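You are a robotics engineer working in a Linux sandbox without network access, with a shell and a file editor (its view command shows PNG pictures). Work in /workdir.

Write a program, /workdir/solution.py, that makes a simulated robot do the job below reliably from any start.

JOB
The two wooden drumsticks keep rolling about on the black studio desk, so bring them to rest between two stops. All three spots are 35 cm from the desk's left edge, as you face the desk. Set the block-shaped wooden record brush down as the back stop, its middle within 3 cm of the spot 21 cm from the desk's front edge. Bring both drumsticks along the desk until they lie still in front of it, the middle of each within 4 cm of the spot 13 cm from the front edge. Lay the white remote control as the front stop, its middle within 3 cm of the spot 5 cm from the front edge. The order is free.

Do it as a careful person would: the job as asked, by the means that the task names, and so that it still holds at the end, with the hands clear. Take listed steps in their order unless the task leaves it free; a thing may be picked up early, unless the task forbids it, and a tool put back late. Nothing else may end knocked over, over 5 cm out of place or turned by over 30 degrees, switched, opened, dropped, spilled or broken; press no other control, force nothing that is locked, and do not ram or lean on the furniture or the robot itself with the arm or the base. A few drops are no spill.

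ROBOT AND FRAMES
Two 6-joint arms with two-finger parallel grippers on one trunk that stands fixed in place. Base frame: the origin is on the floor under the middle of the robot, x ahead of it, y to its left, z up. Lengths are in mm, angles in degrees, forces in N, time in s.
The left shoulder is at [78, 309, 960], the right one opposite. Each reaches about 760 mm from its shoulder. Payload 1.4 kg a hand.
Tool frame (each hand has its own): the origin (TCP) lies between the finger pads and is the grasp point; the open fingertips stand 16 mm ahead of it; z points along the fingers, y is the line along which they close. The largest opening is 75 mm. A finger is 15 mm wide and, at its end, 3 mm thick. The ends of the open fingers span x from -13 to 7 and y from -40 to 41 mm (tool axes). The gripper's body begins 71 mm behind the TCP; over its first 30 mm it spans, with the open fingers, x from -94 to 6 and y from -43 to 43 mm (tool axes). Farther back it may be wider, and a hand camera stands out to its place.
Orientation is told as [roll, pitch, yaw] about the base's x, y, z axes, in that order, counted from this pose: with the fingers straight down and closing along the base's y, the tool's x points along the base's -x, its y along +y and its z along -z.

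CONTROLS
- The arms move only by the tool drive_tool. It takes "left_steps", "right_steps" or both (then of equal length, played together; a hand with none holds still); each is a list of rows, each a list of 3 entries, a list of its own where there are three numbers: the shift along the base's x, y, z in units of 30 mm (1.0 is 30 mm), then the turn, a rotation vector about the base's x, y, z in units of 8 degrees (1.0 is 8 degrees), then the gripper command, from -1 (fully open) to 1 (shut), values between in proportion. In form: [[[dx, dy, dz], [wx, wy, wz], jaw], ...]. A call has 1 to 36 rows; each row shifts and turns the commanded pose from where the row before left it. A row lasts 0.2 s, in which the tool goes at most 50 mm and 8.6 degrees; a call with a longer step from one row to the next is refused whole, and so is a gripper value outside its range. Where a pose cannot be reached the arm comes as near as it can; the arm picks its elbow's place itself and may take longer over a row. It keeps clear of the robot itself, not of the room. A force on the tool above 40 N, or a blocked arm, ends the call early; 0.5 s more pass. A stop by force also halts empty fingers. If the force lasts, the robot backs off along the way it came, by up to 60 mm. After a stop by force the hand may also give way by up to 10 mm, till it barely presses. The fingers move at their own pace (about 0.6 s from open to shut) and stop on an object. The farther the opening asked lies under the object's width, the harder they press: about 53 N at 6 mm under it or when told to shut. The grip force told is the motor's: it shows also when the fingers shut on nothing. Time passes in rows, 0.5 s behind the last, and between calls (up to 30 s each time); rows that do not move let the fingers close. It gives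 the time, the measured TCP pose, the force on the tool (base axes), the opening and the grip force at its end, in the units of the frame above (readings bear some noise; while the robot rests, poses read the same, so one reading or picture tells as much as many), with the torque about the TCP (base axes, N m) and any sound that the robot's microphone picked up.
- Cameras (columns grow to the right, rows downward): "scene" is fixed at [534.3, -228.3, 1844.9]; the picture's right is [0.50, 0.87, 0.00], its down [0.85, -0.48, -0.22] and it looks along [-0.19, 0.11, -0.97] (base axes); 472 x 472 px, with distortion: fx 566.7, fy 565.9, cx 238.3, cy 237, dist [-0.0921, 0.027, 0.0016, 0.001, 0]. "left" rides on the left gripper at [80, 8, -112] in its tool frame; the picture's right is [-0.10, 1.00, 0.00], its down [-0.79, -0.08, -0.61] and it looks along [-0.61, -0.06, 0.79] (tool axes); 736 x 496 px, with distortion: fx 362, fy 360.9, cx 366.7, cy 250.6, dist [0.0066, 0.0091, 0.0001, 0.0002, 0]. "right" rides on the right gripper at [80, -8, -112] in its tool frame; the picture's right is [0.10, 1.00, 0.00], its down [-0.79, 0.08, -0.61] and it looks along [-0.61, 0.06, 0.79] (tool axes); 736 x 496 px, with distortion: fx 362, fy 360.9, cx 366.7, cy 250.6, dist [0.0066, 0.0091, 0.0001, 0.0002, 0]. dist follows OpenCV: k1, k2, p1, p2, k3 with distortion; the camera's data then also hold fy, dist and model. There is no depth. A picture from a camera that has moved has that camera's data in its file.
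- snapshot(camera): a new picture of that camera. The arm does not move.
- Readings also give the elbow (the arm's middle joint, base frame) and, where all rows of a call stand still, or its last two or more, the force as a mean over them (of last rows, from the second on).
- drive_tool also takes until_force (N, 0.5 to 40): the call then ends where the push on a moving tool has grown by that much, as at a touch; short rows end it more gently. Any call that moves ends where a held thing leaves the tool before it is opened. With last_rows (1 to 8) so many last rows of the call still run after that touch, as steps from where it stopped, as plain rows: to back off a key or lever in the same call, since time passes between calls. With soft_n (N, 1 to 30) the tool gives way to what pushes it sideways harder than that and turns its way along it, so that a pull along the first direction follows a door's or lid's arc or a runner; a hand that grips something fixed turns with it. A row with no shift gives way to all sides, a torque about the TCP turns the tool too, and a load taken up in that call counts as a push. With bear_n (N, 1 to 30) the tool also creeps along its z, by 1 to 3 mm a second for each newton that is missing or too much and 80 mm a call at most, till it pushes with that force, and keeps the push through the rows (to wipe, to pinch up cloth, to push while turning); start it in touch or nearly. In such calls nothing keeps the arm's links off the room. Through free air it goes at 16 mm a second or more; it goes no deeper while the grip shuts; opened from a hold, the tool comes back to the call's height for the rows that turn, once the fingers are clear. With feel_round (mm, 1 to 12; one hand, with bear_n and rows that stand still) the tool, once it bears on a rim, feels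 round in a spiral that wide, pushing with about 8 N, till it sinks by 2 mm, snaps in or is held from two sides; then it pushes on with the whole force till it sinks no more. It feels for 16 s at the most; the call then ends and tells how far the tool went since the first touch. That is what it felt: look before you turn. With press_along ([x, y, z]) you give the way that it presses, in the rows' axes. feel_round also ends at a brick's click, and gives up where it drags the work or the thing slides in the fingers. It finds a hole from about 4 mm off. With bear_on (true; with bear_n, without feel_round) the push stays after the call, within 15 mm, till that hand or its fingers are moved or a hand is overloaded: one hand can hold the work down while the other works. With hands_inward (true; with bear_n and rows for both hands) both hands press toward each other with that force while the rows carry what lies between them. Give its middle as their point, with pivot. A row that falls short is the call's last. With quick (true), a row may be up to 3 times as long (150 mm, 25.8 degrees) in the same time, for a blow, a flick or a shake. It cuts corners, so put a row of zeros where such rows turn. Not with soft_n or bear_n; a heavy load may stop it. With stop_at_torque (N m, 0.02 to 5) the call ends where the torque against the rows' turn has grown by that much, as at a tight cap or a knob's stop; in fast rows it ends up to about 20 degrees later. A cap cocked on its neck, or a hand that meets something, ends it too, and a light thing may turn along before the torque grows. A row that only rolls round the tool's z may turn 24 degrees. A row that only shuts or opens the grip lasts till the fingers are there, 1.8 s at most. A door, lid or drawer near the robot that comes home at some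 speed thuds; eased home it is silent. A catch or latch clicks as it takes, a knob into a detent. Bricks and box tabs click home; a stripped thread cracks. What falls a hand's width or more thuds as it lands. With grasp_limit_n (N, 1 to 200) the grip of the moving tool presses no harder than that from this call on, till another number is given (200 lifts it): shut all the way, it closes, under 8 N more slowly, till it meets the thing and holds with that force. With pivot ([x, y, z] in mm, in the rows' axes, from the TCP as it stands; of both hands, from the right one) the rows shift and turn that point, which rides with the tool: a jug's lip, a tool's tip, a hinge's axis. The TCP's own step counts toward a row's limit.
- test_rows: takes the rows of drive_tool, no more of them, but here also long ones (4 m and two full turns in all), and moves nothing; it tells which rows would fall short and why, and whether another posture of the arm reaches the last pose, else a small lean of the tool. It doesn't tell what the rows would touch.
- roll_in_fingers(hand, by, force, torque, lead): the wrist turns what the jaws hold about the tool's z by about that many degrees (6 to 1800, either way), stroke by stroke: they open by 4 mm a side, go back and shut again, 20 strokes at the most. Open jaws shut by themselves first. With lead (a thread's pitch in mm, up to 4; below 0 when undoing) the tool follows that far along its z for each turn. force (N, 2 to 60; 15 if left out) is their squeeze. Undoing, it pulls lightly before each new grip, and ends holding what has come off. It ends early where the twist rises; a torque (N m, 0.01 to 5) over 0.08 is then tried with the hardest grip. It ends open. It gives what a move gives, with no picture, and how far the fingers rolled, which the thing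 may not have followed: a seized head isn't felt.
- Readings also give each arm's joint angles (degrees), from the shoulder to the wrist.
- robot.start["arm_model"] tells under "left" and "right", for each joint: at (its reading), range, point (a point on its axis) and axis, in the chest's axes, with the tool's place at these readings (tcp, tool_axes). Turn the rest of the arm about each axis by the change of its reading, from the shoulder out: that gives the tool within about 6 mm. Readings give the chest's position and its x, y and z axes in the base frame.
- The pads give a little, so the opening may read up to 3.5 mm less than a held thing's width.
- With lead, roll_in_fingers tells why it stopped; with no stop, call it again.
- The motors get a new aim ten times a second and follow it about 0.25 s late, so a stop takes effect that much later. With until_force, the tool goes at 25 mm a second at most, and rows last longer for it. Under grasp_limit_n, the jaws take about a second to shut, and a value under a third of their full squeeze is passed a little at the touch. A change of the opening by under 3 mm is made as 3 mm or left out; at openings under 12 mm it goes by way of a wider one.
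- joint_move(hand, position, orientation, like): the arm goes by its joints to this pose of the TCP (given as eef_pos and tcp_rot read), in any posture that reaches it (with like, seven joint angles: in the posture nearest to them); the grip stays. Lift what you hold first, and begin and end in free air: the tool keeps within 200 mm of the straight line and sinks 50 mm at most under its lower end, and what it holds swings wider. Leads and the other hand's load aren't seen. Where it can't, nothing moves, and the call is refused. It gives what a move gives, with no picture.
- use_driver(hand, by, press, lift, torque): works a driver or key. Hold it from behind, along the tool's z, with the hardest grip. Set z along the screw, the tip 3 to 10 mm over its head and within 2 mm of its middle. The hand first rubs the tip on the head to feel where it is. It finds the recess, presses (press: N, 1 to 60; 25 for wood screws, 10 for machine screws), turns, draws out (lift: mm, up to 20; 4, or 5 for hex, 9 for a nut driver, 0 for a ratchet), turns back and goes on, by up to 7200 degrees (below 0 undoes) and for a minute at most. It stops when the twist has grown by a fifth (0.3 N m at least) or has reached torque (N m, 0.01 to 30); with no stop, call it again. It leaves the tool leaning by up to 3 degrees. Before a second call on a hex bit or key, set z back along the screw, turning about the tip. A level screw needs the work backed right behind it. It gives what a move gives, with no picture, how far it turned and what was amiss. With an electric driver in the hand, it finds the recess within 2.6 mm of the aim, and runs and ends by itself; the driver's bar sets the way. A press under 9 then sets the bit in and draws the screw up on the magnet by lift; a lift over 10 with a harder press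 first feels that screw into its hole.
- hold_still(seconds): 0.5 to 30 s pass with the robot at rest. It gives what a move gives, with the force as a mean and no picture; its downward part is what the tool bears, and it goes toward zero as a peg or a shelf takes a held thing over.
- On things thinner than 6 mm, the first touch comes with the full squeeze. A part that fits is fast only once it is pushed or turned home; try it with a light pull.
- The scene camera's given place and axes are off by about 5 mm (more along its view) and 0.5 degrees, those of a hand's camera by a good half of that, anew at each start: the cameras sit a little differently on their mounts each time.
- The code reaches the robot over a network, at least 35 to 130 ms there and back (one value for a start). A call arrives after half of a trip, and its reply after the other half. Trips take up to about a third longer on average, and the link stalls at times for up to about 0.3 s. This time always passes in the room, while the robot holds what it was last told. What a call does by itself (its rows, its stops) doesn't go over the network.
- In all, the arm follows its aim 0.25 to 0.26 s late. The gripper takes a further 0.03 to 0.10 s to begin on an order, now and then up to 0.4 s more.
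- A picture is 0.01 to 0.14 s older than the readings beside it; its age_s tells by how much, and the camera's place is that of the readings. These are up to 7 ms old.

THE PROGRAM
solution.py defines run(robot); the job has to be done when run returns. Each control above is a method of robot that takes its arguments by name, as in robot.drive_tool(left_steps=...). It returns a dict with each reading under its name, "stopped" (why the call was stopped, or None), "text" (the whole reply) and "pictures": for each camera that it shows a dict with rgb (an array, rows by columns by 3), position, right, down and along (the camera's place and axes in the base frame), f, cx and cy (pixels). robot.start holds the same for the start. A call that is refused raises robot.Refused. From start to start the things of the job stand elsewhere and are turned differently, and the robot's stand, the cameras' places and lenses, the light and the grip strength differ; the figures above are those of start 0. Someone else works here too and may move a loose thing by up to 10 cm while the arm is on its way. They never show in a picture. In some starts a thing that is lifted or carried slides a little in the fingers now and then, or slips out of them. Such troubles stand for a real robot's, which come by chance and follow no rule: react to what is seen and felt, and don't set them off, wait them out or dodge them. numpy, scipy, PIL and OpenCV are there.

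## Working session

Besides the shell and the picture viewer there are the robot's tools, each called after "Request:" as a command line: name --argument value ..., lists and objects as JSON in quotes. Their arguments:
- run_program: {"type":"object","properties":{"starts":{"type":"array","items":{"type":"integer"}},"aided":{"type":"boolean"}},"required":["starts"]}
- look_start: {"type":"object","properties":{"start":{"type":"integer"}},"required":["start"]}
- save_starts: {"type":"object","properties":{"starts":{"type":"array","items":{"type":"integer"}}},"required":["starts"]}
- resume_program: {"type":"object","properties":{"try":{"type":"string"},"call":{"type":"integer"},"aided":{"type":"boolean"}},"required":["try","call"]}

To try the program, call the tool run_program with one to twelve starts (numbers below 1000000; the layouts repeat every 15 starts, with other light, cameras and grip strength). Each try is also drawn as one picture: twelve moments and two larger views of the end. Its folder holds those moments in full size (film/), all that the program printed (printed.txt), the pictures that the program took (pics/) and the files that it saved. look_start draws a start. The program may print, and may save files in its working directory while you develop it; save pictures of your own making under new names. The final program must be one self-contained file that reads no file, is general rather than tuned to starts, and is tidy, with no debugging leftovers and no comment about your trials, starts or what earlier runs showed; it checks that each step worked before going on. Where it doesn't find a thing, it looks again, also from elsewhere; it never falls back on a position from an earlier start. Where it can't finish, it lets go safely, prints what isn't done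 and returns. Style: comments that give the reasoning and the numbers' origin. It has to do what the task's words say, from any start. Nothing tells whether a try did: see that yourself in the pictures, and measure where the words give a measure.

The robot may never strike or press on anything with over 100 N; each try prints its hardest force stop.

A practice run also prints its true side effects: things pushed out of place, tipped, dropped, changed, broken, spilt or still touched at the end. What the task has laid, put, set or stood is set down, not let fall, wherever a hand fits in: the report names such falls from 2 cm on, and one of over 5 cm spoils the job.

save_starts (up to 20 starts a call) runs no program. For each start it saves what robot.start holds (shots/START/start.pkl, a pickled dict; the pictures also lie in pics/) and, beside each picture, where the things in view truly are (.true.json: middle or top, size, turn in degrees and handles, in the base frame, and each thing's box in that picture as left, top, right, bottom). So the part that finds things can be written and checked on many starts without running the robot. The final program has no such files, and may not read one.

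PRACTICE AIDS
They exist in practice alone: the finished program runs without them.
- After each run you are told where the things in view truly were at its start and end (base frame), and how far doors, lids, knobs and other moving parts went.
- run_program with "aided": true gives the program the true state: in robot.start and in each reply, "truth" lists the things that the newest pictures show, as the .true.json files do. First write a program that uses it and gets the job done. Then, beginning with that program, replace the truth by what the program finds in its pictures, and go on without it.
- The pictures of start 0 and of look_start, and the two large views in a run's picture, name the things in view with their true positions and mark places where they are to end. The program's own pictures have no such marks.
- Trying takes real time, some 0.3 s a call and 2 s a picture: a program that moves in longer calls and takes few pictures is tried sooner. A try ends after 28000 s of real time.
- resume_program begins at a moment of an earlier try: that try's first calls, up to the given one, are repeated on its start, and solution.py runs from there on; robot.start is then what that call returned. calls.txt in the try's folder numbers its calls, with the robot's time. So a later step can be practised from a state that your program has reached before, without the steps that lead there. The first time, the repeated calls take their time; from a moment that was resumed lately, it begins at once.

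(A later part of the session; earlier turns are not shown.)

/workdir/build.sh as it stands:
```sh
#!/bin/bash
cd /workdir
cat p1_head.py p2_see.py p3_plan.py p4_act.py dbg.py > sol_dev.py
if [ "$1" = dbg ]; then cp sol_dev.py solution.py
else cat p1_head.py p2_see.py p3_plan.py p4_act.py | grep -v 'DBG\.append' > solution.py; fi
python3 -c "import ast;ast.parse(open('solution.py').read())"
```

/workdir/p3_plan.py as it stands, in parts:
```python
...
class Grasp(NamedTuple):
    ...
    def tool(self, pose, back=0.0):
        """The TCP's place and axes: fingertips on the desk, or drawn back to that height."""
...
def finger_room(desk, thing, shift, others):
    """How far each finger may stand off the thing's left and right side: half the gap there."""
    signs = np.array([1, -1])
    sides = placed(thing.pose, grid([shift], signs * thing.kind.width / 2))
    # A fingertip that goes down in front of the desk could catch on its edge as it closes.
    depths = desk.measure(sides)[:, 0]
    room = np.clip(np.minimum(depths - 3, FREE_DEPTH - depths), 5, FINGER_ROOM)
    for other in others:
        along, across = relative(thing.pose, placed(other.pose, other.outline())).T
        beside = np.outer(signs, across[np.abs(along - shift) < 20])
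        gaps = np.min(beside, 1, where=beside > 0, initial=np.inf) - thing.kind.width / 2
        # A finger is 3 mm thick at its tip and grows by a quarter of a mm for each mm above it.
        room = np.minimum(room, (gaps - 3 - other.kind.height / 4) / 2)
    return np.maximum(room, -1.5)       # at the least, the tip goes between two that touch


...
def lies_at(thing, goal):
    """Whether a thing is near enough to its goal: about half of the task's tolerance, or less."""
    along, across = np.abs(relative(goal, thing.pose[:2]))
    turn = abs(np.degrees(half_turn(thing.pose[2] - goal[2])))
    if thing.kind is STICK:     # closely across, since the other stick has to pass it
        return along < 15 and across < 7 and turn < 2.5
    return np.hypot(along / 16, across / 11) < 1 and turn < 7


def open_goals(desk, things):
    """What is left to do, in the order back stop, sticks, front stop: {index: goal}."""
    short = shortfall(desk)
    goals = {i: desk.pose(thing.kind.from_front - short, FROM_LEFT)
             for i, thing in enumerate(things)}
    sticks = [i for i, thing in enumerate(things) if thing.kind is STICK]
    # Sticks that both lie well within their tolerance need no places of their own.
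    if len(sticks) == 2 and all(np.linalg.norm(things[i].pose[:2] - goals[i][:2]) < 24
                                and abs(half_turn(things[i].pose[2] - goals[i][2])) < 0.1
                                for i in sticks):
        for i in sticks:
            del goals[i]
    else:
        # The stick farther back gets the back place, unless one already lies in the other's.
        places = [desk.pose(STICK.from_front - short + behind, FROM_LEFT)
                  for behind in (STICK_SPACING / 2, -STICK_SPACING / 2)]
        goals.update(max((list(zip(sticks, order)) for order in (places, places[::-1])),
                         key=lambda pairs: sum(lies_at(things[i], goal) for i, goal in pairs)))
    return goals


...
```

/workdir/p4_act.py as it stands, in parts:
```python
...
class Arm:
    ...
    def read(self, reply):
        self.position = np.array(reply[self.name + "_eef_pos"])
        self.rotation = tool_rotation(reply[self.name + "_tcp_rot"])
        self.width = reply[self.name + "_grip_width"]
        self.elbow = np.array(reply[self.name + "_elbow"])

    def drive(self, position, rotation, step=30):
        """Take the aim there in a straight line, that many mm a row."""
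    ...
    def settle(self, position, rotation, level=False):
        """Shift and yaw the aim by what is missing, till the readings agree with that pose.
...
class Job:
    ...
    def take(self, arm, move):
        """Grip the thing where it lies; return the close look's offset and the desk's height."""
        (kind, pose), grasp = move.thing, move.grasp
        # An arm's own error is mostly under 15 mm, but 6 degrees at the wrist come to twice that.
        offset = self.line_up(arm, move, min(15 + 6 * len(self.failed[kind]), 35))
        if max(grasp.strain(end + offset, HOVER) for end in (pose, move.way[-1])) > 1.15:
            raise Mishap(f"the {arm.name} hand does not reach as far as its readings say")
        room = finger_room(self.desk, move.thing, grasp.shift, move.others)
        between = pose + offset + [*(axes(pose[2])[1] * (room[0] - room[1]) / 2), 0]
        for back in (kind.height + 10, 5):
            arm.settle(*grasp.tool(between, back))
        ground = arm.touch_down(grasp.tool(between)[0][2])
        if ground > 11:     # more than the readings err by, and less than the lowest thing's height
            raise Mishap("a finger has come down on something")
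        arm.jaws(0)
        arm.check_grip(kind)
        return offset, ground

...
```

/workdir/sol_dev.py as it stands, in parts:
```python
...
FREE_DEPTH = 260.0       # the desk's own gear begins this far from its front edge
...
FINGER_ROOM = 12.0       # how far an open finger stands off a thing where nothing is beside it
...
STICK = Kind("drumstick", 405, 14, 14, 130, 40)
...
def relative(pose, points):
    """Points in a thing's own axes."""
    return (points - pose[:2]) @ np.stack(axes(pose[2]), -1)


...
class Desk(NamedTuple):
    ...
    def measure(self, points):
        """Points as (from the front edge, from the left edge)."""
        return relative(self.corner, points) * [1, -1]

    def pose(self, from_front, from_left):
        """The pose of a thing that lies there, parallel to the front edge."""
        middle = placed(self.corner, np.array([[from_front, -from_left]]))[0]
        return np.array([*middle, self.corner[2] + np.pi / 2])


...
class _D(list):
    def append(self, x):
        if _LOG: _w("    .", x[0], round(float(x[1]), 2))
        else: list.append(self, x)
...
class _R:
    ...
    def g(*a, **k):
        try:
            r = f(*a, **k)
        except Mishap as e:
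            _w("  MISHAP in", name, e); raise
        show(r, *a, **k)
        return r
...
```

View /workdir/m.png

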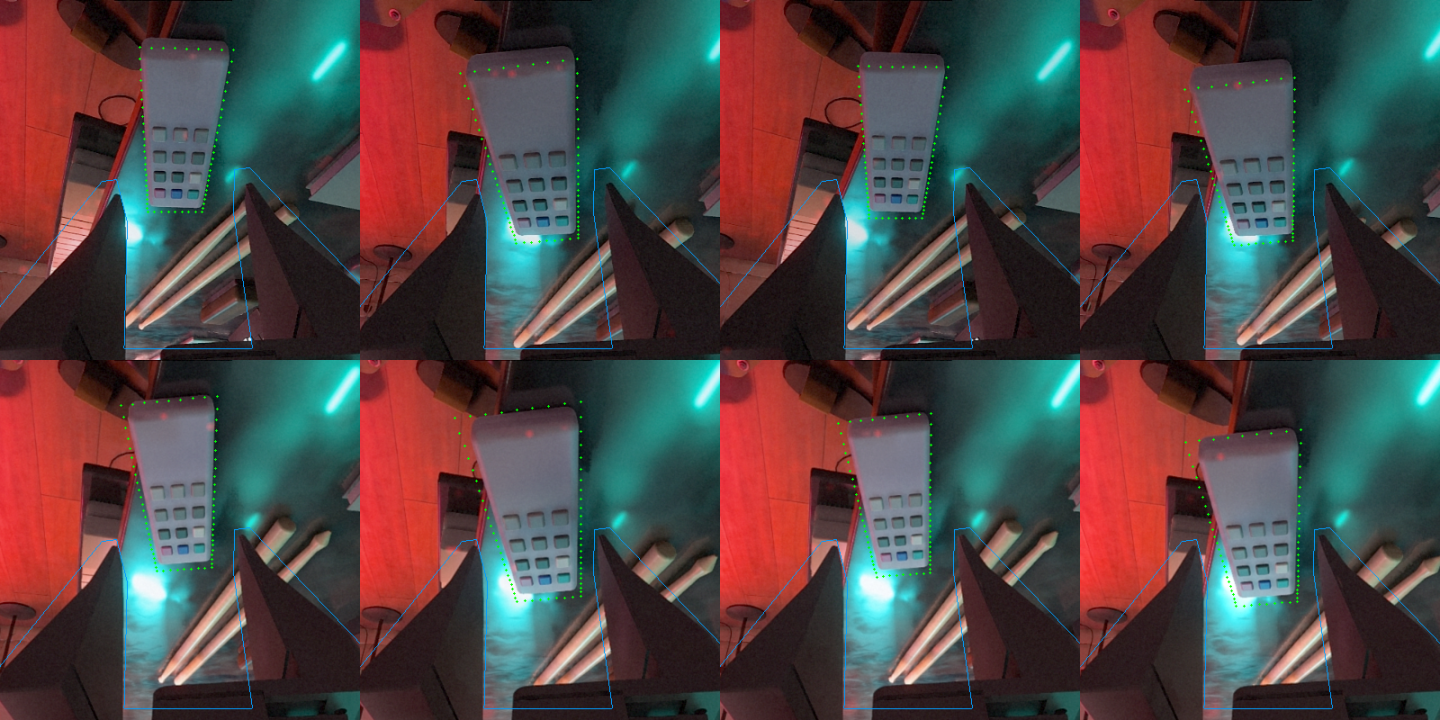

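```bash
cd /workdir && ./build.sh dbg; grep -n snapshot runs/025_start1016/calls.txt | sed -n 18,32p | tr '\n' ';'; ls runs/025_start1016/pics | grep png | tr '\n' ' '; python3 - <<'EOF'
import glob,re
for f in sorted(glob.glob('/workdir/runs/0[12]*/log.txt')):
    cur=None; out=[]; first=True
    for l in open(f):
        m=re.match(r"MOVE \('([a-z ]+)', array\(\[([^\]]*)\]",l)
        if m: cur=m.group(1); g=[float(x) for x in m.group(2).split(',')]; first=True
        m=re.match(r"  touch (\S+)",l)
        if m and cur=='remote control' and first: out.append(f"{'L' if g[0]>0 else 'R'}{g[2]:.0f}:{m.group(1)}"); first=False
    print(f.split('start')[1][:-8],*out,end=' | ')
EOF
```

```text
56:56 88.8 s snapshot;58:58 92.5 s snapshot;60:60 96.1 s snapshot;66:66 107.3 s snapshot;68:68 113.2 s snapshot;71:71 115.5 s snapshot;76:76 120.6 s snapshot;79:79 124.5 s snapshot;81:81 127.3 s snapshot;84:84 131.3 s snapshot;86:86 134.9 s snapshot;90:90 140.3 s snapshot;96:96 152.0 s snapshot;98:98 158.1 s snapshot;100:100 160.2 s snapshot;000_left.png 000_right.png 000_scene.png 004_scene.png 005_scene.png 008_left.png 010_left.png 014_scene.png 015_scene.png 018_right.png 021_right.png 034_scene.png 037_scene.png 039_scene.png 048_scene.png 051_right.png 054_right.png 060_scene.png 062_scene.png 064_scene.png 066_scene.png 068_scene.png 070_scene.png 077_scene.png 080_right.png 083_right.png 089_scene.png 092_scene.png 094_scene.png 097_scene.png 099_scene.png 103_scene.png 110_scene.png 112_left.png 115_left.png 128_scene.png 130_left.png 132_left.png 140_scene.png 143_scene.png 150_scene.png 152_right.png 155_right.png 164_scene.png 166_scene.png 168_scene.png 176_scene.png 178_scene.png 120 L-4:0.5 L-20:6.2 | 121 L-20:-2.4 R-4:1.2 | 122 L-20:-1.4 L-20:-1.3 | 123 L-20:2.9 | 124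 L-20:5.8 | 125 L-20:2.5 | 126 L-20:-1.9 R-4:1.8 | 127 L-24:-4.1 R0:1.9 | 128 L-20:-0.3 | 129 L-16:0.9 | 130 L-8:0.9 R-16:2.7 | 131 L-20:-1.1 | 132 L-24:4.3 | 133 L-20:-2.0 | 134 L-4:0.9 L-20:-0.5 | 138 L-20:2.7 | 140 L-20:2.6 | 141 L-20:-1.4 | 155 L-20:2.2 | 156 L-20:-1.6 R-4:1.7 | 157 L-24:-3.7 R0:1.9 | 171 L-20:-1.5 | 172 L-28:-4.5 | 176 L-20:-1.0 | 187 L-24:-3.9 R0:1.9 | 190 L-8:0.7 R-16:2.7 | 192 L-24:4.1 R-12:6.5 | 192 L-24:3.9 | 214 L-20:4.6 R-8:1.2 | 248 L-20:-0.5 | 266 L-20:-0.8 | 280 L-8:0.8 R-16:2.4 | 289 L-16:4.0 | 301 L-20:-2.2 | 308 L-20:-0.4 | 1005 L0:0.4 L-20:6.2 | 315 L0:0.3 L-20:5.5 | 319 L-20:4.7 | 
```

Request:
resume_program --try "025_start1018" --call 131 --aided true

```text
start 1018: the program ran to its end; ended at 256 s after 43 calls; force stops 0; side effects: none; picture: runs/026_start1018/film.png
truly, at the start (base frame, mm): velvet brush middle [473.0, 67.0, 795.0], turned -90.0 degrees; studio desk top [490.0, -520.0, 780.0], turned -90.0 degrees; drumstick middle [439.0, -253.0, 787.0], turned 98.0 degrees; drumstick middle [385.0, -293.0, 787.0], turned -90.0 degrees; remote control middle [379.0, 146.0, 787.0], turned -160.0 degrees; music keyboard lowest f sharp key middle [415.0, -239.0, 649.0], turned to -0.0 degrees (shut 0.0, open 4.0); music keyboard lowest d sharp key middle [415.0, -192.0, 649.0], turned to -0.0 degrees (shut 0.0, open 4.0); music keyboard lowest g sharp key middle [415.0, -263.0, 649.0], turned to -0.0 degrees (shut 0.0, open 4.0); music keyboard lowest f key middle [383.0, -226.0, 643.0], turned to -0.0 degrees (shut 0.0, open 4.0); music keyboard lowest e key middle [383.0, -205.0, 643.0], turned to -0.0 degrees (shut 0.0, open 4.0); music keyboard lowest c sharp key middle [415.0, -169.0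, 649.0], turned to -0.0 degrees (shut 0.0, open 4.0); music keyboard lowest g key middle [376.0, -251.0, 643.0], turned to -0.0 degrees (shut 0.0, open 4.0); music keyboard lowest d key middle [376.0, -180.0, 643.0], turned to -0.0 degrees (shut 0.0, open 4.0); music keyboard lowest a sharp key middle [415.0, -286.0, 649.0], turned to -0.0 degrees (shut 0.0, open 4.0); key deck undo key middle [646.0, -134.0, 820.0], slid to -0.0 (shut 0.0, open 3.0); music keyboard lowest a key middle [376.0, -274.0, 643.0], turned to -0.0 degrees (shut 0.0, open 4.0)
truly, at the end (base frame, mm): velvet brush middle [549.0, -56.0, 795.0], turned -87.0 degrees; studio desk top [490.0, -520.0, 780.0], turned -90.0 degrees; drumstick middle [493.0, -60.0, 787.0], turned 91.0 degrees; drumstick middle [461.0, -60.0, 787.0], turned -89.0 degrees; remote control middle [399.0, -64.0, 787.0], turned -180.0 degrees; music keyboard low g key middle [376.0, -415.0, 643.0], turned to -0.0 degrees (shut 0.0, open 4.0); music keyboard low a key middle [376.0, -439.0, 643.0], turned to -0.0 degrees (shut 0.0, open 4.0); music keyboard low d key middle [376.0, -345.0, 643.0], turned to -0.0 degrees (shut 0.0, open 4.0); music keyboard low f key middle [383.0, -390.0, 643.0], turned to -0.0 degrees (shut 0.0, open 4.0); music keyboard low e key middle [383.0, -370.0, 643.0], turned to -0.0 degrees (shut 0.0, open 4.0); music keyboard low b key middle [383.0, -464.0, 643.0], turned to -0.0 degrees (shut 0.0, open 4.0); remote control pink key middle [387.0, -104.0, 794.0], slid to -0.0 (shut 0.0, open 1.0); music keyboard low c key middle [383.0, -320.0, 643.0], turned to -0.0 degrees (shut 0.0, open 4.0); music keyboard middle c key middle [383.0, -484.0, 643.0], turned to -0.0 degrees (shut 0.0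, open 4.0); music keyboard middle d key middle [376.0, -509.0, 643.0], turned to -0.0 degrees (shut 0.0, open 4.0); remote control blue key middle [399.0, -104.0, 794.0], slid to -0.0 (shut 0.0, open 1.0)
truly, parts that move: music keyboard lowest f sharp key turns from 0 (shut) to 4 (open) degrees: -0 at the start, -0 to -0 on the way, -0 at the end; music keyboard lowest d sharp key turns from 0 (shut) to 4 (open) degrees: -0 at the start, -0 to -0 on the way, -0 at the end; music keyboard lowest g sharp key turns from 0 (shut) to 4 (open) degrees: -0 at the start, -0 to -0 on the way, -0 at the end; music keyboard lowest f key turns from 0 (shut) to 4 (open) degrees: -0 at the start, -0 to -0 on the way, -0 at the end; music keyboard lowest e key turns from 0 (shut) to 4 (open) degrees: -0 at the start, -0 to -0 on the way, -0 at the end; music keyboard lowest c sharp key turns from 0 (shut) to 4 (open) degrees: -0 at the start, -0 to -0 on the way, -0 at the end; music keyboard lowest g key turns from 0 (shut) to 4 (open) degrees: -0 at the start, -0 to -0 on the way, -0 at the end; music keyboard lowest d key turns from 0 (shut) to 4 (open) degrees: -0 at the start, -0 to -0 on the way, -0 at the end
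Done: record brush 19 mm from its spot.
Done: drumstick 9 mm from its spot.
Done: drumstick 25 mm from its spot.
Done: remote control 8 mm from its spot.
```

```bash
cd /workdir && grep -v "^    \." runs/026_start1018/log.txt | cut -c1-170 | sed -n 3,48p; python3 - <<'EOF'
import json
for n in (132,):
    pass
EOF
```

```text
  #3 snap1 scene velv[549, -56, 795]93 drum[493, -60, 787]91/t9 drum[461, -60, 787]91/t9 remo[379, 146, 787]20
DESK (356.3,292.5,0.3)
  #4 snap2 scene velv[549, -56, 795]93 drum[493, -60, 787]91/t9 drum[461, -60, 787]91/t9 remo[379, 146, 787]20
SURVEY (356.3,292.5,0.3) reco(549.1,-52.5,93.2) drum(496.3,-60.3,90.9) drum(463.5,-58.4,91.2) remo(382.4,145.6,110.2)
  #5 t201 l [385.3 138.9 854.8] lag [-0.5  2.7  3.8] [0.1 0.3 0.1] w 59.0 F [-7  4  0]
  #6 snap3 left velv[549, -56, 795]93 drum[493, -60, 787]91/t9 drum[461, -60, 787]91/t9 remo[379, 146, 787]20
  CLOSE (5.9,1.5,-0.4)
  #7 t203 l [389.4 135.5 823.5] lag [ 5.5 -0.3  7.3] [-0.4 -0.5  0.1] w 59.0 F [1 0 1]
  #8 t204 l [382.9 138.8 816.2] lag [3.8 0.7 2.8] [ 0.   0.2 -0. ] w 59.0 F [ 2 -1  2]
  #9 snap4 left velv[549, -56, 795]93 drum[493, -60, 787]91/t9 drum[461, -60, 787]91/t9 remo[379, 146, 787]20
  CLOSE (2.6,0.5,-0.1)
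  #10 t206 l [383.  140.8 859.9] lag [ 0.1  2.  -5.1] [ 0.4  0.9 -0.2] w 59.0 F [-2  0 -2]
  #11 t209 l [168.2 359.5 998.1] lag [ 3.2 -0.5 -1.9] [ 0.1  0.4 -0.4] w 59.0 F [-1  0 -1]
  #12 snap5 scene velv[549, -56, 795]93 drum[493, -60, 787]91/t9 drum[461, -60, 787]91/t9 remo[379, 146, 787]20
SURVEY (356.3,292.5,0.3) reco(549.4,-52.1,92.5) drum(496.3,-60.3,90.9) drum(463.5,-57.9,91.2) remo(382.5,145.4,110.0)
  #13 snap6 scene velv[549, -56, 795]93 drum[493, -60, 787]91/t9 drum[461, -60, 787]91/t9 remo[379, 146, 787]20
SURVEY (353.4,292.5,0.3) reco(546.1,-52.1,92.8) drum(493.5,-60.4,90.8) drum(460.6,-58.5,91.2) remo(379.5,145.7,110.0)
MOVE ('remote control', array([   1., -180.,  -20.,    0.,    0.]), ['(379.5,145.7,110.0)', '(396.3,-57.3,90.3)'], 0.0, None)
  #14 t217 l [371.1 167.2 851.6] lag [-1.6  2.7 -0.8] [0.2 0.3 0.5] w 56.1 F [-6  3 -1]
  #15 snap7 left velv[549, -56, 795]93 drum[493, -60, 787]91/t9 drum[461, -60, 787]91/t9 remo[379, 146, 787]20
  CLOSE (9.0,0.1,-0.4)
  #16 t219 l [379.  155.4 827.4] lag [ 2.5 -0.1  5.1] [-0.3 -0.5 -0. ] w 56.1 F [0 0 2]
  #17 t220 l [376.4 156.3 823.3] lag [ 3.1 -1.4  5.8] [-0.3 -0.5 -0.6] w 56.1 F [1 0 1]
  #18 snap8 left velv[549, -56, 795]93 drum[493, -60, 787]91/t9 drum[461, -60, 787]91/t9 remo[379, 146, 787]20
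  CLOSE (1.8,-0.2,1.2)
  #19 t221 l [377.1 158.  819.7] lag [ 2.  -2.7  4.1] [-0.3 -0.5 -0.6] w 56.1 F [ 1 -1  2]
  #20 t222 l [381.7 154.1 803.3] lag [ 3.  -1.5  5. ] [-0.5 -0.5 -0.4] w 56.1 F [-1  0  2]
  #21 t223 l [382.2 153.7 795.4] lag [ 3.5 -1.9  9.9] [-0.5 -0.6 -0.3] w 56.1 F [1 1 6]
  #22 t224 l [382.2 153.6 795.9] lag [ 3.5 -2.   2.5] [-0.5 -0.6 -0.3] w 56.1 F [ 4 -1  0]
  touch -1.5
  #23 t226 l [380.6 154.1 795.4] lag [ 1.9 -1.5  2. ] [-0.5 -0.2 -0.3] w 39.6 F [1 0 0]
  #24 t227 l [371.2 153.8 800.8] lag [-5.   2.3 -7.1] [ 0.4  1.4 -0.3] w 39.6 F [ 1  0 -4]
  #25 t228 l [378.2 149.7 809.7] lag [-3.5  1.2 -5.5] [ 0.3  1.  -0.3] w 39.6 F [-1  2 -3]
  #26 snap9 scene velv[549, -56, 795]93 drum[493, -60, 787]91/t9 drum[461, -60, 787]91/t9 remo[380, 143, 801]20/t2
  WATCH (379.5,145.7,110.0) -> (379.5,145.7,110.0)
  #27 t231 l [386.9  83.1 815.1] lag [-0.2  2.  -0.3] [ 0.   0.3 -0.2] w 39.6 F [-4  2 -1]
  #28 t232 l [386.8  80.4 814.6] lag [ 2.2 -0.1  3.3] [-0.1  0.1 -0.2] w 39.6 F [3 0 1]
  #29 t233 l [383.3  82.7 810.1] lag [0.9 0.8 2.1] [ 0.   0.3 -0.1] w 39.6 F [ 2 -1  1]
  #30 snap10 scene velv[549, -56, 795]93 drum[493, -60, 787]91/t9 drum[461, -60, 787]91/t9 remo[384, 77, 801]13/t1
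  WATCH (385.1,78.1,103.4) -> (385.1,78.1,103.4)
  #31 t236 l [389.2  15.6 809.2] lag [0.9 1.8 1.4] [ 0.1  0.1 -0.1] w 39.6 F [-5  3 -1]
  #32 snap11 scene velv[549, -56, 795]93 drum[493, -60, 787]91/t9 drum[461, -60, 787]91/t9 remo[390, 10, 799]7/t1
  WATCH (390.7,10.4,96.9) -> (390.7,10.4,96.9)
  #33 t239 l [395.2 -52.6 810.3] lag [1.2 2.2 1.8] [0.1 0.1 0.1] w 39.6 F [-5  6  0]
  #34 snap12 scene velv[549, -56, 795]93 drum[493, -60, 787]91/t9 drum[461, -60, 787]91/t9 remo[395, -58, 799]0/t1
  WATCH (396.3,-57.3,90.3) -> (396.3,-57.3,90.3)
```

```bash
cd /workdir && python3 - <<'EOF'
def sub(path, pairs):
    s = open(path).read()
    for a, b in pairs:
        assert s.count(a) == 1, (path, a)
        s = s.replace(a, b)
    open(path, "w").write(s)
sub("p3_plan.py", [
("""    # A fingertip that goes down in front of the desk could catch on its edge as it closes.
    depths = desk.measure(sides)[:, 0]
    room = np.clip(np.minimum(depths - 3, FREE_DEPTH - depths), 5, FINGER_ROOM)
""", """    depths = desk.measure(sides)[:, 0]
    room = FREE_DEPTH - depths
    if thing.kind is STICK:
        # A fingertip in front of the desk could catch on its edge; a block is lifted clear of it.
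        room = np.minimum(room, depths - 3)
    room = np.clip(room, 5, FINGER_ROOM)
"""),
('''    """Whether a thing is near enough to its goal: about half of the task's tolerance, or less."""
''', '''    """Whether a thing is near its goal.  The rest of the tolerance is for errors of measuring."""
'''),
("""        return along < 15 and across < 7 and turn < 2.5
    return np.hypot(along / 16, across / 11) < 1 and turn < 7
""", """        return along < 12 and across < 7 and turn < 2.5
    return np.hypot(along / 13, across / 10) < 1 and turn < 7
"""),
("""    if len(sticks) == 2 and all(np.linalg.norm(things[i].pose[:2] - goals[i][:2]) < 24
""", """    if len(sticks) == 2 and all((np.abs(relative(goals[i], things[i].pose[:2])) < [12, 23]).all()
"""),
])
sub("p4_act.py", [
("""        for back in (kind.height + 10, 5):
            arm.settle(*grasp.tool(between, back))
""", """        arm.settle(*grasp.tool(between, kind.height + 10))
        # Down in one stroke: a correction made with a finger on the thing would drag it.
        arm.drive(arm.aim[0] + grasp.tool(between, 5)[0] - arm.position, arm.aim[1], step=10)
"""),
])
EOF
./build.sh dbg; cat t_mc.py | head -40
```

```text
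import sys; from t_plan import *
from multiprocessing import Pool
def case(k):
    rng=np.random.default_rng(k); s=k%15
    d,T=load(s); desk=S.Desk(np.array([351,296+T['dy'],0.]))
    things=[S.Thing(S.BRUSH,P(T['brush']))]+[S.Thing(S.STICK,P(t)) for t in T['sticks']]+[S.Thing(S.REMOTE,P(T['remote']))]
    i=[0,0,1,2,3][rng.integers(5)]
    for _ in range(200):
        a=rng.uniform(0,6.283); p=things[i].pose+[*(S.axes(a)[0]*rng.uniform(50,100)),rng.normal()*0.07]
        o=S.placed(p,things[i].outline()); m=desk.measure(o)
        if m[:,0].min()>0 and m[:,0].max()<268 and m[:,1].min()>5 and not ((m[:,0]>119)&(m[:,1]<124)).any() and all(t.distance(o).min()>4 for j,t in enumerate(things) if j!=i): break
    else: return k,i,None,0
    things[i]=S.Thing(things[i].kind,p)
    return k,i,[show(t.pose) for t in things],sim(desk,things,len(sys.argv)==2,d)
if __name__=='__main__':
    if len(sys.argv)==2: print(case(int(sys.argv[1]))); sys.exit()
    with Pool(2) as Q:
        R=Q.map(case,range(int(sys.argv[1]),int(sys.argv[2])),1)
    for r in R:
        if r[3]<0 or r[3]>7: print(r)
    print(np.unique([r[3] for r in R],return_counts=True))
```

Request:
run_program --starts '[326,328,327,323]' --aided true

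```text
start 326: the program ran to its end; ended at 211 s after 130 calls; force stops 0; side effects: none; picture: runs/027_start326/film.png
truly, at the start (base frame, mm): velvet brush middle [513.0, 72.0, 795.0], turned -90.0 degrees; studio desk top [490.0, -520.0, 780.0], turned -90.0 degrees; drumstick middle [430.0, -293.0, 787.0], turned -90.0 degrees; drumstick middle [366.0, -239.0, 787.0], turned 93.0 degrees; remote control middle [378.0, 178.0, 787.0], turned -160.0 degrees; remote control brightness seven key middle [373.0, 191.0, 794.0], slid to -0.0 (shut 0.0, open 1.0); remote control brightness six key middle [384.0, 195.0, 794.0], slid to -0.0 (shut 0.0, open 1.0); remote control brightness eight key middle [362.0, 187.0, 794.0], slid to -0.0 (shut 0.0, open 1.0); remote control brightness four key middle [379.0, 174.0, 794.0], slid to -0.0 (shut 0.0, open 1.0); remote control brightness three key middle [390.0, 178.0, 794.0], slid to -0.0 (shut 0.0, open 1.0); remote control brightness five key middle [369.0, 170.0, 794.0], slid to -0.0 (shut 0.0, open 1.0); music keyboard lowest e key middle [383.0, -205.0, 643.0], turned to -0.0 degrees (shut 0.0, open 4.0); music keyboard lowest d key middle [376.0, -180.0, 643.0], turned to -0.0 degrees (shut 0.0, open 4.0); music keyboard lowest d sharp key middle [415.0, -192.0, 649.0], turned to -0.0 degrees (shut 0.0, open 4.0); music keyboard lowest f key middle [383.0, -226.0, 643.0], turned to -0.0 degrees (shut 0.0, open 4.0); music keyboard lowest f sharp key middle [415.0, -239.0, 649.0], turned to -0.0 degrees (shut 0.0, open 4.0)
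truly, at the end (base frame, mm): velvet brush middle [545.0, -50.0, 795.0], turned -88.0 degrees; studio desk top [490.0, -520.0, 780.0], turned -90.0 degrees; drumstick middle [488.0, -48.0, 787.0], turned -89.0 degrees; drumstick middle [448.0, -43.0, 787.0], turned 91.0 degrees; remote control middle [393.0, -54.0, 787.0], turned -180.0 degrees; music keyboard low g key middle [376.0, -415.0, 643.0], turned to -0.0 degrees (shut 0.0, open 4.0); music keyboard low a key middle [376.0, -439.0, 643.0], turned to -0.0 degrees (shut 0.0, open 4.0); music keyboard low f key middle [383.0, -390.0, 643.0], turned to -0.0 degrees (shut 0.0, open 4.0); music keyboard low d key middle [376.0, -345.0, 643.0], turned to -0.0 degrees (shut 0.0, open 4.0); music keyboard low e key middle [383.0, -370.0, 643.0], turned to -0.0 degrees (shut 0.0, open 4.0); music keyboard low b key middle [383.0, -464.0, 643.0], turned to -0.0 degrees (shut 0.0, open 4.0); music keyboard middle c key middle [383.0, -484.0, 643.0], turned to -0.0 degrees (shut 0.0, open 4.0); music keyboard middle d key middle [376.0, -509.0, 643.0], turned to -0.0 degrees (shut 0.0, open 4.0); music keyboard low c key middle [383.0, -320.0, 643.0], turned to -0.0 degrees (shut 0.0, open 4.0); music keyboard low f sharp key middle [415.0, -404.0, 649.0], turned to -0.0 degrees (shut 0.0, open 4.0); music keyboard low g sharp key middle [415.0, -427.0, 649.0], turned to -0.0 degrees (shut 0.0, open 4.0)
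truly, parts that move: remote control brightness seven key slides from 0 (shut) to 1 (open) mm: -0 at the start, -0 to -0 on the way, -0 at the end; remote control brightness six key slides from 0 (shut) to 1 (open) mm: -0 at the start, -0 to -0 on the way, -0 at the end; remote control brightness eight key slides from 0 (shut) to 1 (open) mm: -0 at the start, -0 to -0 on the way, -0 at the end; remote control brightness four key slides from 0 (shut) to 1 (open) mm: -0 at the start, -0 to -0 on the way, -0 at the end; remote control brightness three key slides from 0 (shut) to 1 (open) mm: -0 at the start, -0 to -0 on the way, -0 at the end; remote control brightness five key slides from 0 (shut) to 1 (open) mm: -0 at the start, -0 to -0 on the way, -0 at the end; music keyboard lowest e key turns from 0 (shut) to 4 (open) degrees: -0 at the start, -0 to -0 on the way, -0 at the end; music keyboard lowest d key turns from 0 (shut) to 4 (open) degrees: -0 at the start, -0 to -0 on the way, -0 at the end
Done: record brush 19 mm from its spot.
Done: drumstick 8 mm from its spot.
Done: drumstick 34 mm from its spot.
Done: remote control 10 mm from its spot.

start 328: the program ran to its end; ended at 241 s after 155 calls; force stops 0; side effects: none; picture: runs/027_start328/film.png
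truly, at the start (base frame, mm): velvet brush middle [473.0, 67.0, 795.0], turned -90.0 degrees; studio desk top [490.0, -520.0, 780.0], turned -90.0 degrees; drumstick middle [439.0, -253.0, 787.0], turned 98.0 degrees; drumstick middle [385.0, -293.0, 787.0], turned -90.0 degrees; remote control middle [379.0, 146.0, 787.0], turned -160.0 degrees; remote control brightness six key middle [385.0, 163.0, 794.0], slid to -0.0 (shut 0.0, open 1.0); remote control brightness seven key middle [374.0, 159.0, 794.0], slid to -0.0 (shut 0.0, open 1.0); remote control brightness eight key middle [363.0, 155.0, 794.0], slid to -0.0 (shut 0.0, open 1.0); remote control brightness three key middle [391.0, 146.0, 794.0], slid to -0.0 (shut 0.0, open 1.0); remote control brightness four key middle [380.0, 142.0, 794.0], slid to -0.0 (shut 0.0, open 1.0); music keyboard lowest f sharp key middle [415.0, -239.0, 649.0], turned to -0.0 degrees (shut 0.0, open 4.0); music keyboard lowest f key middle [383.0, -226.0, 643.0], turned to -0.0 degrees (shut 0.0, open 4.0); remote control brightness five key middle [370.0, 138.0, 794.0], slid to -0.0 (shut 0.0, open 1.0); music keyboard lowest e key middle [383.0, -205.0, 643.0], turned to -0.0 degrees (shut 0.0, open 4.0); music keyboard lowest g key middle [376.0, -251.0, 643.0], turned to -0.0 degrees (shut 0.0, open 4.0); music keyboard lowest d sharp key middle [415.0, -192.0, 649.0], turned to -0.0 degrees (shut 0.0, open 4.0)
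truly, at the end (base frame, mm): velvet brush middle [549.0, -51.0, 795.0], turned -89.0 degrees; studio desk top [490.0, -520.0, 780.0], turned -90.0 degrees; drumstick middle [487.0, -48.0, 787.0], turned 90.0 degrees; drumstick middle [454.0, -56.0, 787.0], turned -89.0 degrees; remote control middle [397.0, -61.0, 787.0], turned -179.0 degrees; music keyboard low g key middle [376.0, -415.0, 643.0], turned to -0.0 degrees (shut 0.0, open 4.0); music keyboard low a key middle [376.0, -439.0, 643.0], turned to -0.0 degrees (shut 0.0, open 4.0); music keyboard low d key middle [376.0, -345.0, 643.0], turned to -0.0 degrees (shut 0.0, open 4.0); music keyboard low f key middle [383.0, -390.0, 643.0], turned to -0.0 degrees (shut 0.0, open 4.0); music keyboard low e key middle [383.0, -370.0, 643.0], turned to -0.0 degrees (shut 0.0, open 4.0); music keyboard low b key middle [383.0, -464.0, 643.0], turned to -0.0 degrees (shut 0.0, open 4.0); remote control pink key middle [386.0, -101.0, 794.0], slid to -0.0 (shut 0.0, open 1.0); music keyboard low c key middle [383.0, -320.0, 643.0], turned to -0.0 degrees (shut 0.0, open 4.0); music keyboard middle c key middle [383.0, -484.0, 643.0], turned to -0.0 degrees (shut 0.0, open 4.0); music keyboard middle d key middle [376.0, -509.0, 643.0], turned to -0.0 degrees (shut 0.0, open 4.0); music keyboard lowest b key middle [383.0, -299.0, 643.0], turned to -0.0 degrees (shut 0.0, open 4.0)
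truly, parts that move: remote control brightness six key slides from 0 (shut) to 1 (open) mm: -0 at the start, -0 to -0 on the way, -0 at the end; remote control brightness seven key slides from 0 (shut) to 1 (open) mm: -0 at the start, -0 to -0 on the way, -0 at the end; remote control brightness eight key slides from 0 (shut) to 1 (open) mm: -0 at the start, -0 to -0 on the way, -0 at the end; remote control brightness three key slides from 0 (shut) to 1 (open) mm: -0 at the start, -0 to -0 on the way, -0 at the end; remote control brightness four key slides from 0 (shut) to 1 (open) mm: -0 at the start, -0 to -0 on the way, -0 at the end; music keyboard lowest f sharp key turns from 0 (shut) to 4 (open) degrees: -0 at the start, -0 to -0 on the way, -0 at the end; music keyboard lowest f key turns from 0 (shut) to 4 (open) degrees: -0 at the start, -0 to -0 on the way, -0 at the end; remote control brightness five key slides from 0 (shut) to 1 (open) mm: -0 at the start, -0 to -0 on the way, -0 at the end
Done: record brush 15 mm from its spot.
Done: drumstick 8 mm from its spot.
Done: drumstick 29 mm from its spot.
Done: remote control 9 mm from its spot.

start 327: the program ran to its end; ended at 261 s after 155 calls; force stops 0; side effects: none; picture: runs/027_start327/film.png
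truly, at the start (base frame, mm): velvet brush middle [532.0, -41.0, 795.0], turned -90.0 degrees; studio desk top [490.0, -570.0, 780.0], turned -90.0 degrees; drumstick middle [446.0, -315.0, 787.0], turned 83.0 degrees; drumstick middle [385.0, -343.0, 787.0], turned -90.0 degrees; remote control middle [389.0, 139.0, 787.0], turned -160.0 degrees; remote control pink key middle [392.0, 97.0, 794.0], slid to -0.0 (shut 0.0, open 1.0); remote control brightness two key middle [386.0, 114.0, 794.0], slid to -0.0 (shut 0.0, open 1.0); remote control brightness five key middle [380.0, 131.0, 794.0], slid to -0.0 (shut 0.0, open 1.0); remote control brightness eight key middle [373.0, 148.0, 794.0], slid to -0.0 (shut 0.0, open 1.0); remote control blue key middle [403.0, 101.0, 794.0], slid to -0.0 (shut 0.0, open 1.0); remote control brightness one key middle [397.0, 118.0, 794.0], slid to -0.0 (shut 0.0, open 1.0); remote control brightness four key middle [390.0, 135.0, 794.0], slid to -0.0 (shut 0.0, open 1.0); remote control brightness seven key middle [384.0, 152.0, 794.0], slid to -0.0 (shut 0.0, open 1.0); remote control teal key middle [414.0, 105.0, 794.0], slid to -0.0 (shut 0.0, open 1.0); remote control white key middle [407.0, 122.0, 794.0], slid to -0.0 (shut 0.0, open 1.0); remote control brightness three key middle [401.0, 139.0, 794.0], slid to -0.0 (shut 0.0, open 1.0)
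truly, at the end (base frame, mm): velvet brush middle [555.0, -108.0, 795.0], turned -91.0 degrees; studio desk top [490.0, -570.0, 780.0], turned -90.0 degrees; drumstick middle [498.0, -114.0, 787.0], turned 90.0 degrees; drumstick middle [471.0, -120.0, 787.0], turned -90.0 degrees; remote control middle [396.0, -107.0, 787.0], turned 179.0 degrees; remote control pink key middle [384.0, -147.0, 794.0], slid to -0.0 (shut 0.0, open 1.0); remote control blue key middle [395.0, -147.0, 794.0], slid to -0.0 (shut 0.0, open 1.0); remote control brightness two key middle [384.0, -129.0, 794.0], slid to -0.0 (shut 0.0, open 1.0); remote control teal key middle [407.0, -147.0, 794.0], slid to -0.0 (shut 0.0, open 1.0); remote control brightness one key middle [396.0, -129.0, 794.0], slid to -0.0 (shut 0.0, open 1.0); remote control brightness five key middle [384.0, -111.0, 794.0], slid to -0.0 (shut 0.0, open 1.0); remote control white key middle [407.0, -129.0, 794.0], slid to -0.0 (shut 0.0, open 1.0); music keyboard low d key middle [376.0, -395.0, 643.0], turned to -0.0 degrees (shut 0.0, open 4.0); remote control brightness four key middle [396.0, -111.0, 794.0], slid to -0.0 (shut 0.0, open 1.0); music keyboard low c key middle [383.0, -370.0, 643.0], turned to -0.0 degrees (shut 0.0, open 4.0); music keyboard lowest a key middle [376.0, -324.0, 643.0], turned to -0.0 degrees (shut 0.0, open 4.0)
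truly, parts that move: remote control pink key slides from 0 (shut) to 1 (open) mm: -0 at the start, -0 to -0 on the way, -0 at the end; remote control brightness two key slides from 0 (shut) to 1 (open) mm: -0 at the start, -0 to -0 on the way, -0 at the end; remote control brightness five key slides from 0 (shut) to 1 (open) mm: -0 at the start, -0 to -0 on the way, -0 at the end; remote control brightness eight key slides from 0 (shut) to 1 (open) mm: -0 at the start, -0 to -0 on the way, -0 at the end; remote control blue key slides from 0 (shut) to 1 (open) mm: -0 at the start, -0 to -0 on the way, -0 at the end; remote control brightness one key slides from 0 (shut) to 1 (open) mm: -0 at the start, -0 to -0 on the way, -0 at the end; remote control brightness four key slides from 0 (shut) to 1 (open) mm: -0 at the start, -0 to -0 on the way, -0 at the end; remote control brightness seven key slides from 0 (shut) to 1 (open) mm: -0 at the start, -0 to -0 on the way, -0 at the end
Moving the drumstick: the drumstick is no longer where it was seen; looking again.
Done: record brush 9 mm from its spot.
Done: drumstick 16 mm from its spot.
Done: drumstick 15 mm from its spot.
Done: remote control 8 mm from its spot.

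start 323: the program ran to its end; ended at 229 s after 139 calls; force stops 0; side effects: none; picture: runs/027_start323/film.png
truly, at the start (base frame, mm): velvet brush middle [494.0, -72.0, 795.0], turned -90.0 degrees; studio desk top [490.0, -520.0, 780.0], turned -90.0 degrees; drumstick middle [430.0, -293.0, 787.0], turned -90.0 degrees; drumstick middle [385.0, -293.0, 787.0], turned -90.0 degrees; remote control middle [388.0, 96.0, 787.0], turned -160.0 degrees; remote control brightness eight key middle [372.0, 105.0, 794.0], slid to -0.0 (shut 0.0, open 1.0); remote control brightness five key middle [379.0, 88.0, 794.0], slid to -0.0 (shut 0.0, open 1.0); remote control brightness two key middle [385.0, 71.0, 794.0], slid to -0.0 (shut 0.0, open 1.0); remote control brightness seven key middle [383.0, 109.0, 794.0], slid to -0.0 (shut 0.0, open 1.0); remote control brightness four key middle [389.0, 92.0, 794.0], slid to -0.0 (shut 0.0, open 1.0); remote control brightness one key middle [396.0, 75.0, 794.0], slid to -0.0 (shut 0.0, open 1.0); remote control pink key middle [391.0, 54.0, 794.0], slid to -0.0 (shut 0.0, open 1.0); remote control brightness six key middle [394.0, 113.0, 794.0], slid to -0.0 (shut 0.0, open 1.0); remote control brightness three key middle [400.0, 96.0, 794.0], slid to -0.0 (shut 0.0, open 1.0); remote control blue key middle [402.0, 58.0, 794.0], slid to -0.0 (shut 0.0, open 1.0); remote control white key middle [406.0, 79.0, 794.0], slid to -0.0 (shut 0.0, open 1.0)
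truly, at the end (base frame, mm): velvet brush middle [551.0, -49.0, 795.0], turned -89.0 degrees; studio desk top [490.0, -520.0, 780.0], turned -90.0 degrees; drumstick middle [487.0, -55.0, 787.0], turned -89.0 degrees; drumstick middle [458.0, -46.0, 787.0], turned -90.0 degrees; remote control middle [396.0, -59.0, 787.0], turned -180.0 degrees; music keyboard low g key middle [376.0, -415.0, 643.0], turned to -0.0 degrees (shut 0.0, open 4.0); music keyboard low a key middle [376.0, -439.0, 643.0], turned to -0.0 degrees (shut 0.0, open 4.0); music keyboard low f key middle [383.0, -390.0, 643.0], turned to -0.0 degrees (shut 0.0, open 4.0); music keyboard low d key middle [376.0, -345.0, 643.0], turned to -0.0 degrees (shut 0.0, open 4.0); music keyboard low e key middle [383.0, -370.0, 643.0], turned to -0.0 degrees (shut 0.0, open 4.0); music keyboard low b key middle [383.0, -464.0, 643.0], turned to -0.0 degrees (shut 0.0, open 4.0); music keyboard middle c key middle [383.0, -484.0, 643.0], turned to -0.0 degrees (shut 0.0, open 4.0); music keyboard middle d key middle [376.0, -509.0, 643.0], turned to -0.0 degrees (shut 0.0, open 4.0); music keyboard low c key middle [383.0, -320.0, 643.0], turned to -0.0 degrees (shut 0.0, open 4.0); music keyboard low f sharp key middle [415.0, -404.0, 649.0], turned to -0.0 degrees (shut 0.0, open 4.0); music keyboard low g sharp key middle [415.0, -427.0, 649.0], turned to -0.0 degrees (shut 0.0, open 4.0)
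truly, parts that move: remote control brightness eight key slides from 0 (shut) to 1 (open) mm: -0 at the start, -0 to -0 on the way, -0 at the end; remote control brightness five key slides from 0 (shut) to 1 (open) mm: -0 at the start, -0 to -0 on the way, -0 at the end; remote control brightness two key slides from 0 (shut) to 1 (open) mm: -0 at the start, -0 to -0 on the way, -0 at the end; remote control brightness seven key slides from 0 (shut) to 1 (open) mm: -0 at the start, -0 to -0 on the way, -0 at the end; remote control brightness four key slides from 0 (shut) to 1 (open) mm: -0 at the start, -0 to -0 on the way, -0 at the end; remote control brightness one key slides from 0 (shut) to 1 (open) mm: -0 at the start, -0 to -0 on the way, -0 at the end; remote control pink key slides from 0 (shut) to 1 (open) mm: -0 at the start, -0 to -0 on the way, -0 at the end; remote control brightness six key slides from 0 (shut) to 1 (open) mm: -0 at the start, -0 to -0 on the way, -0 at the end
Done: record brush 12 mm from its spot.
Done: drumstick 6 mm from its spot.
Done: drumstick 26 mm from its spot.
Done: remote control 8 mm from its spot.
```

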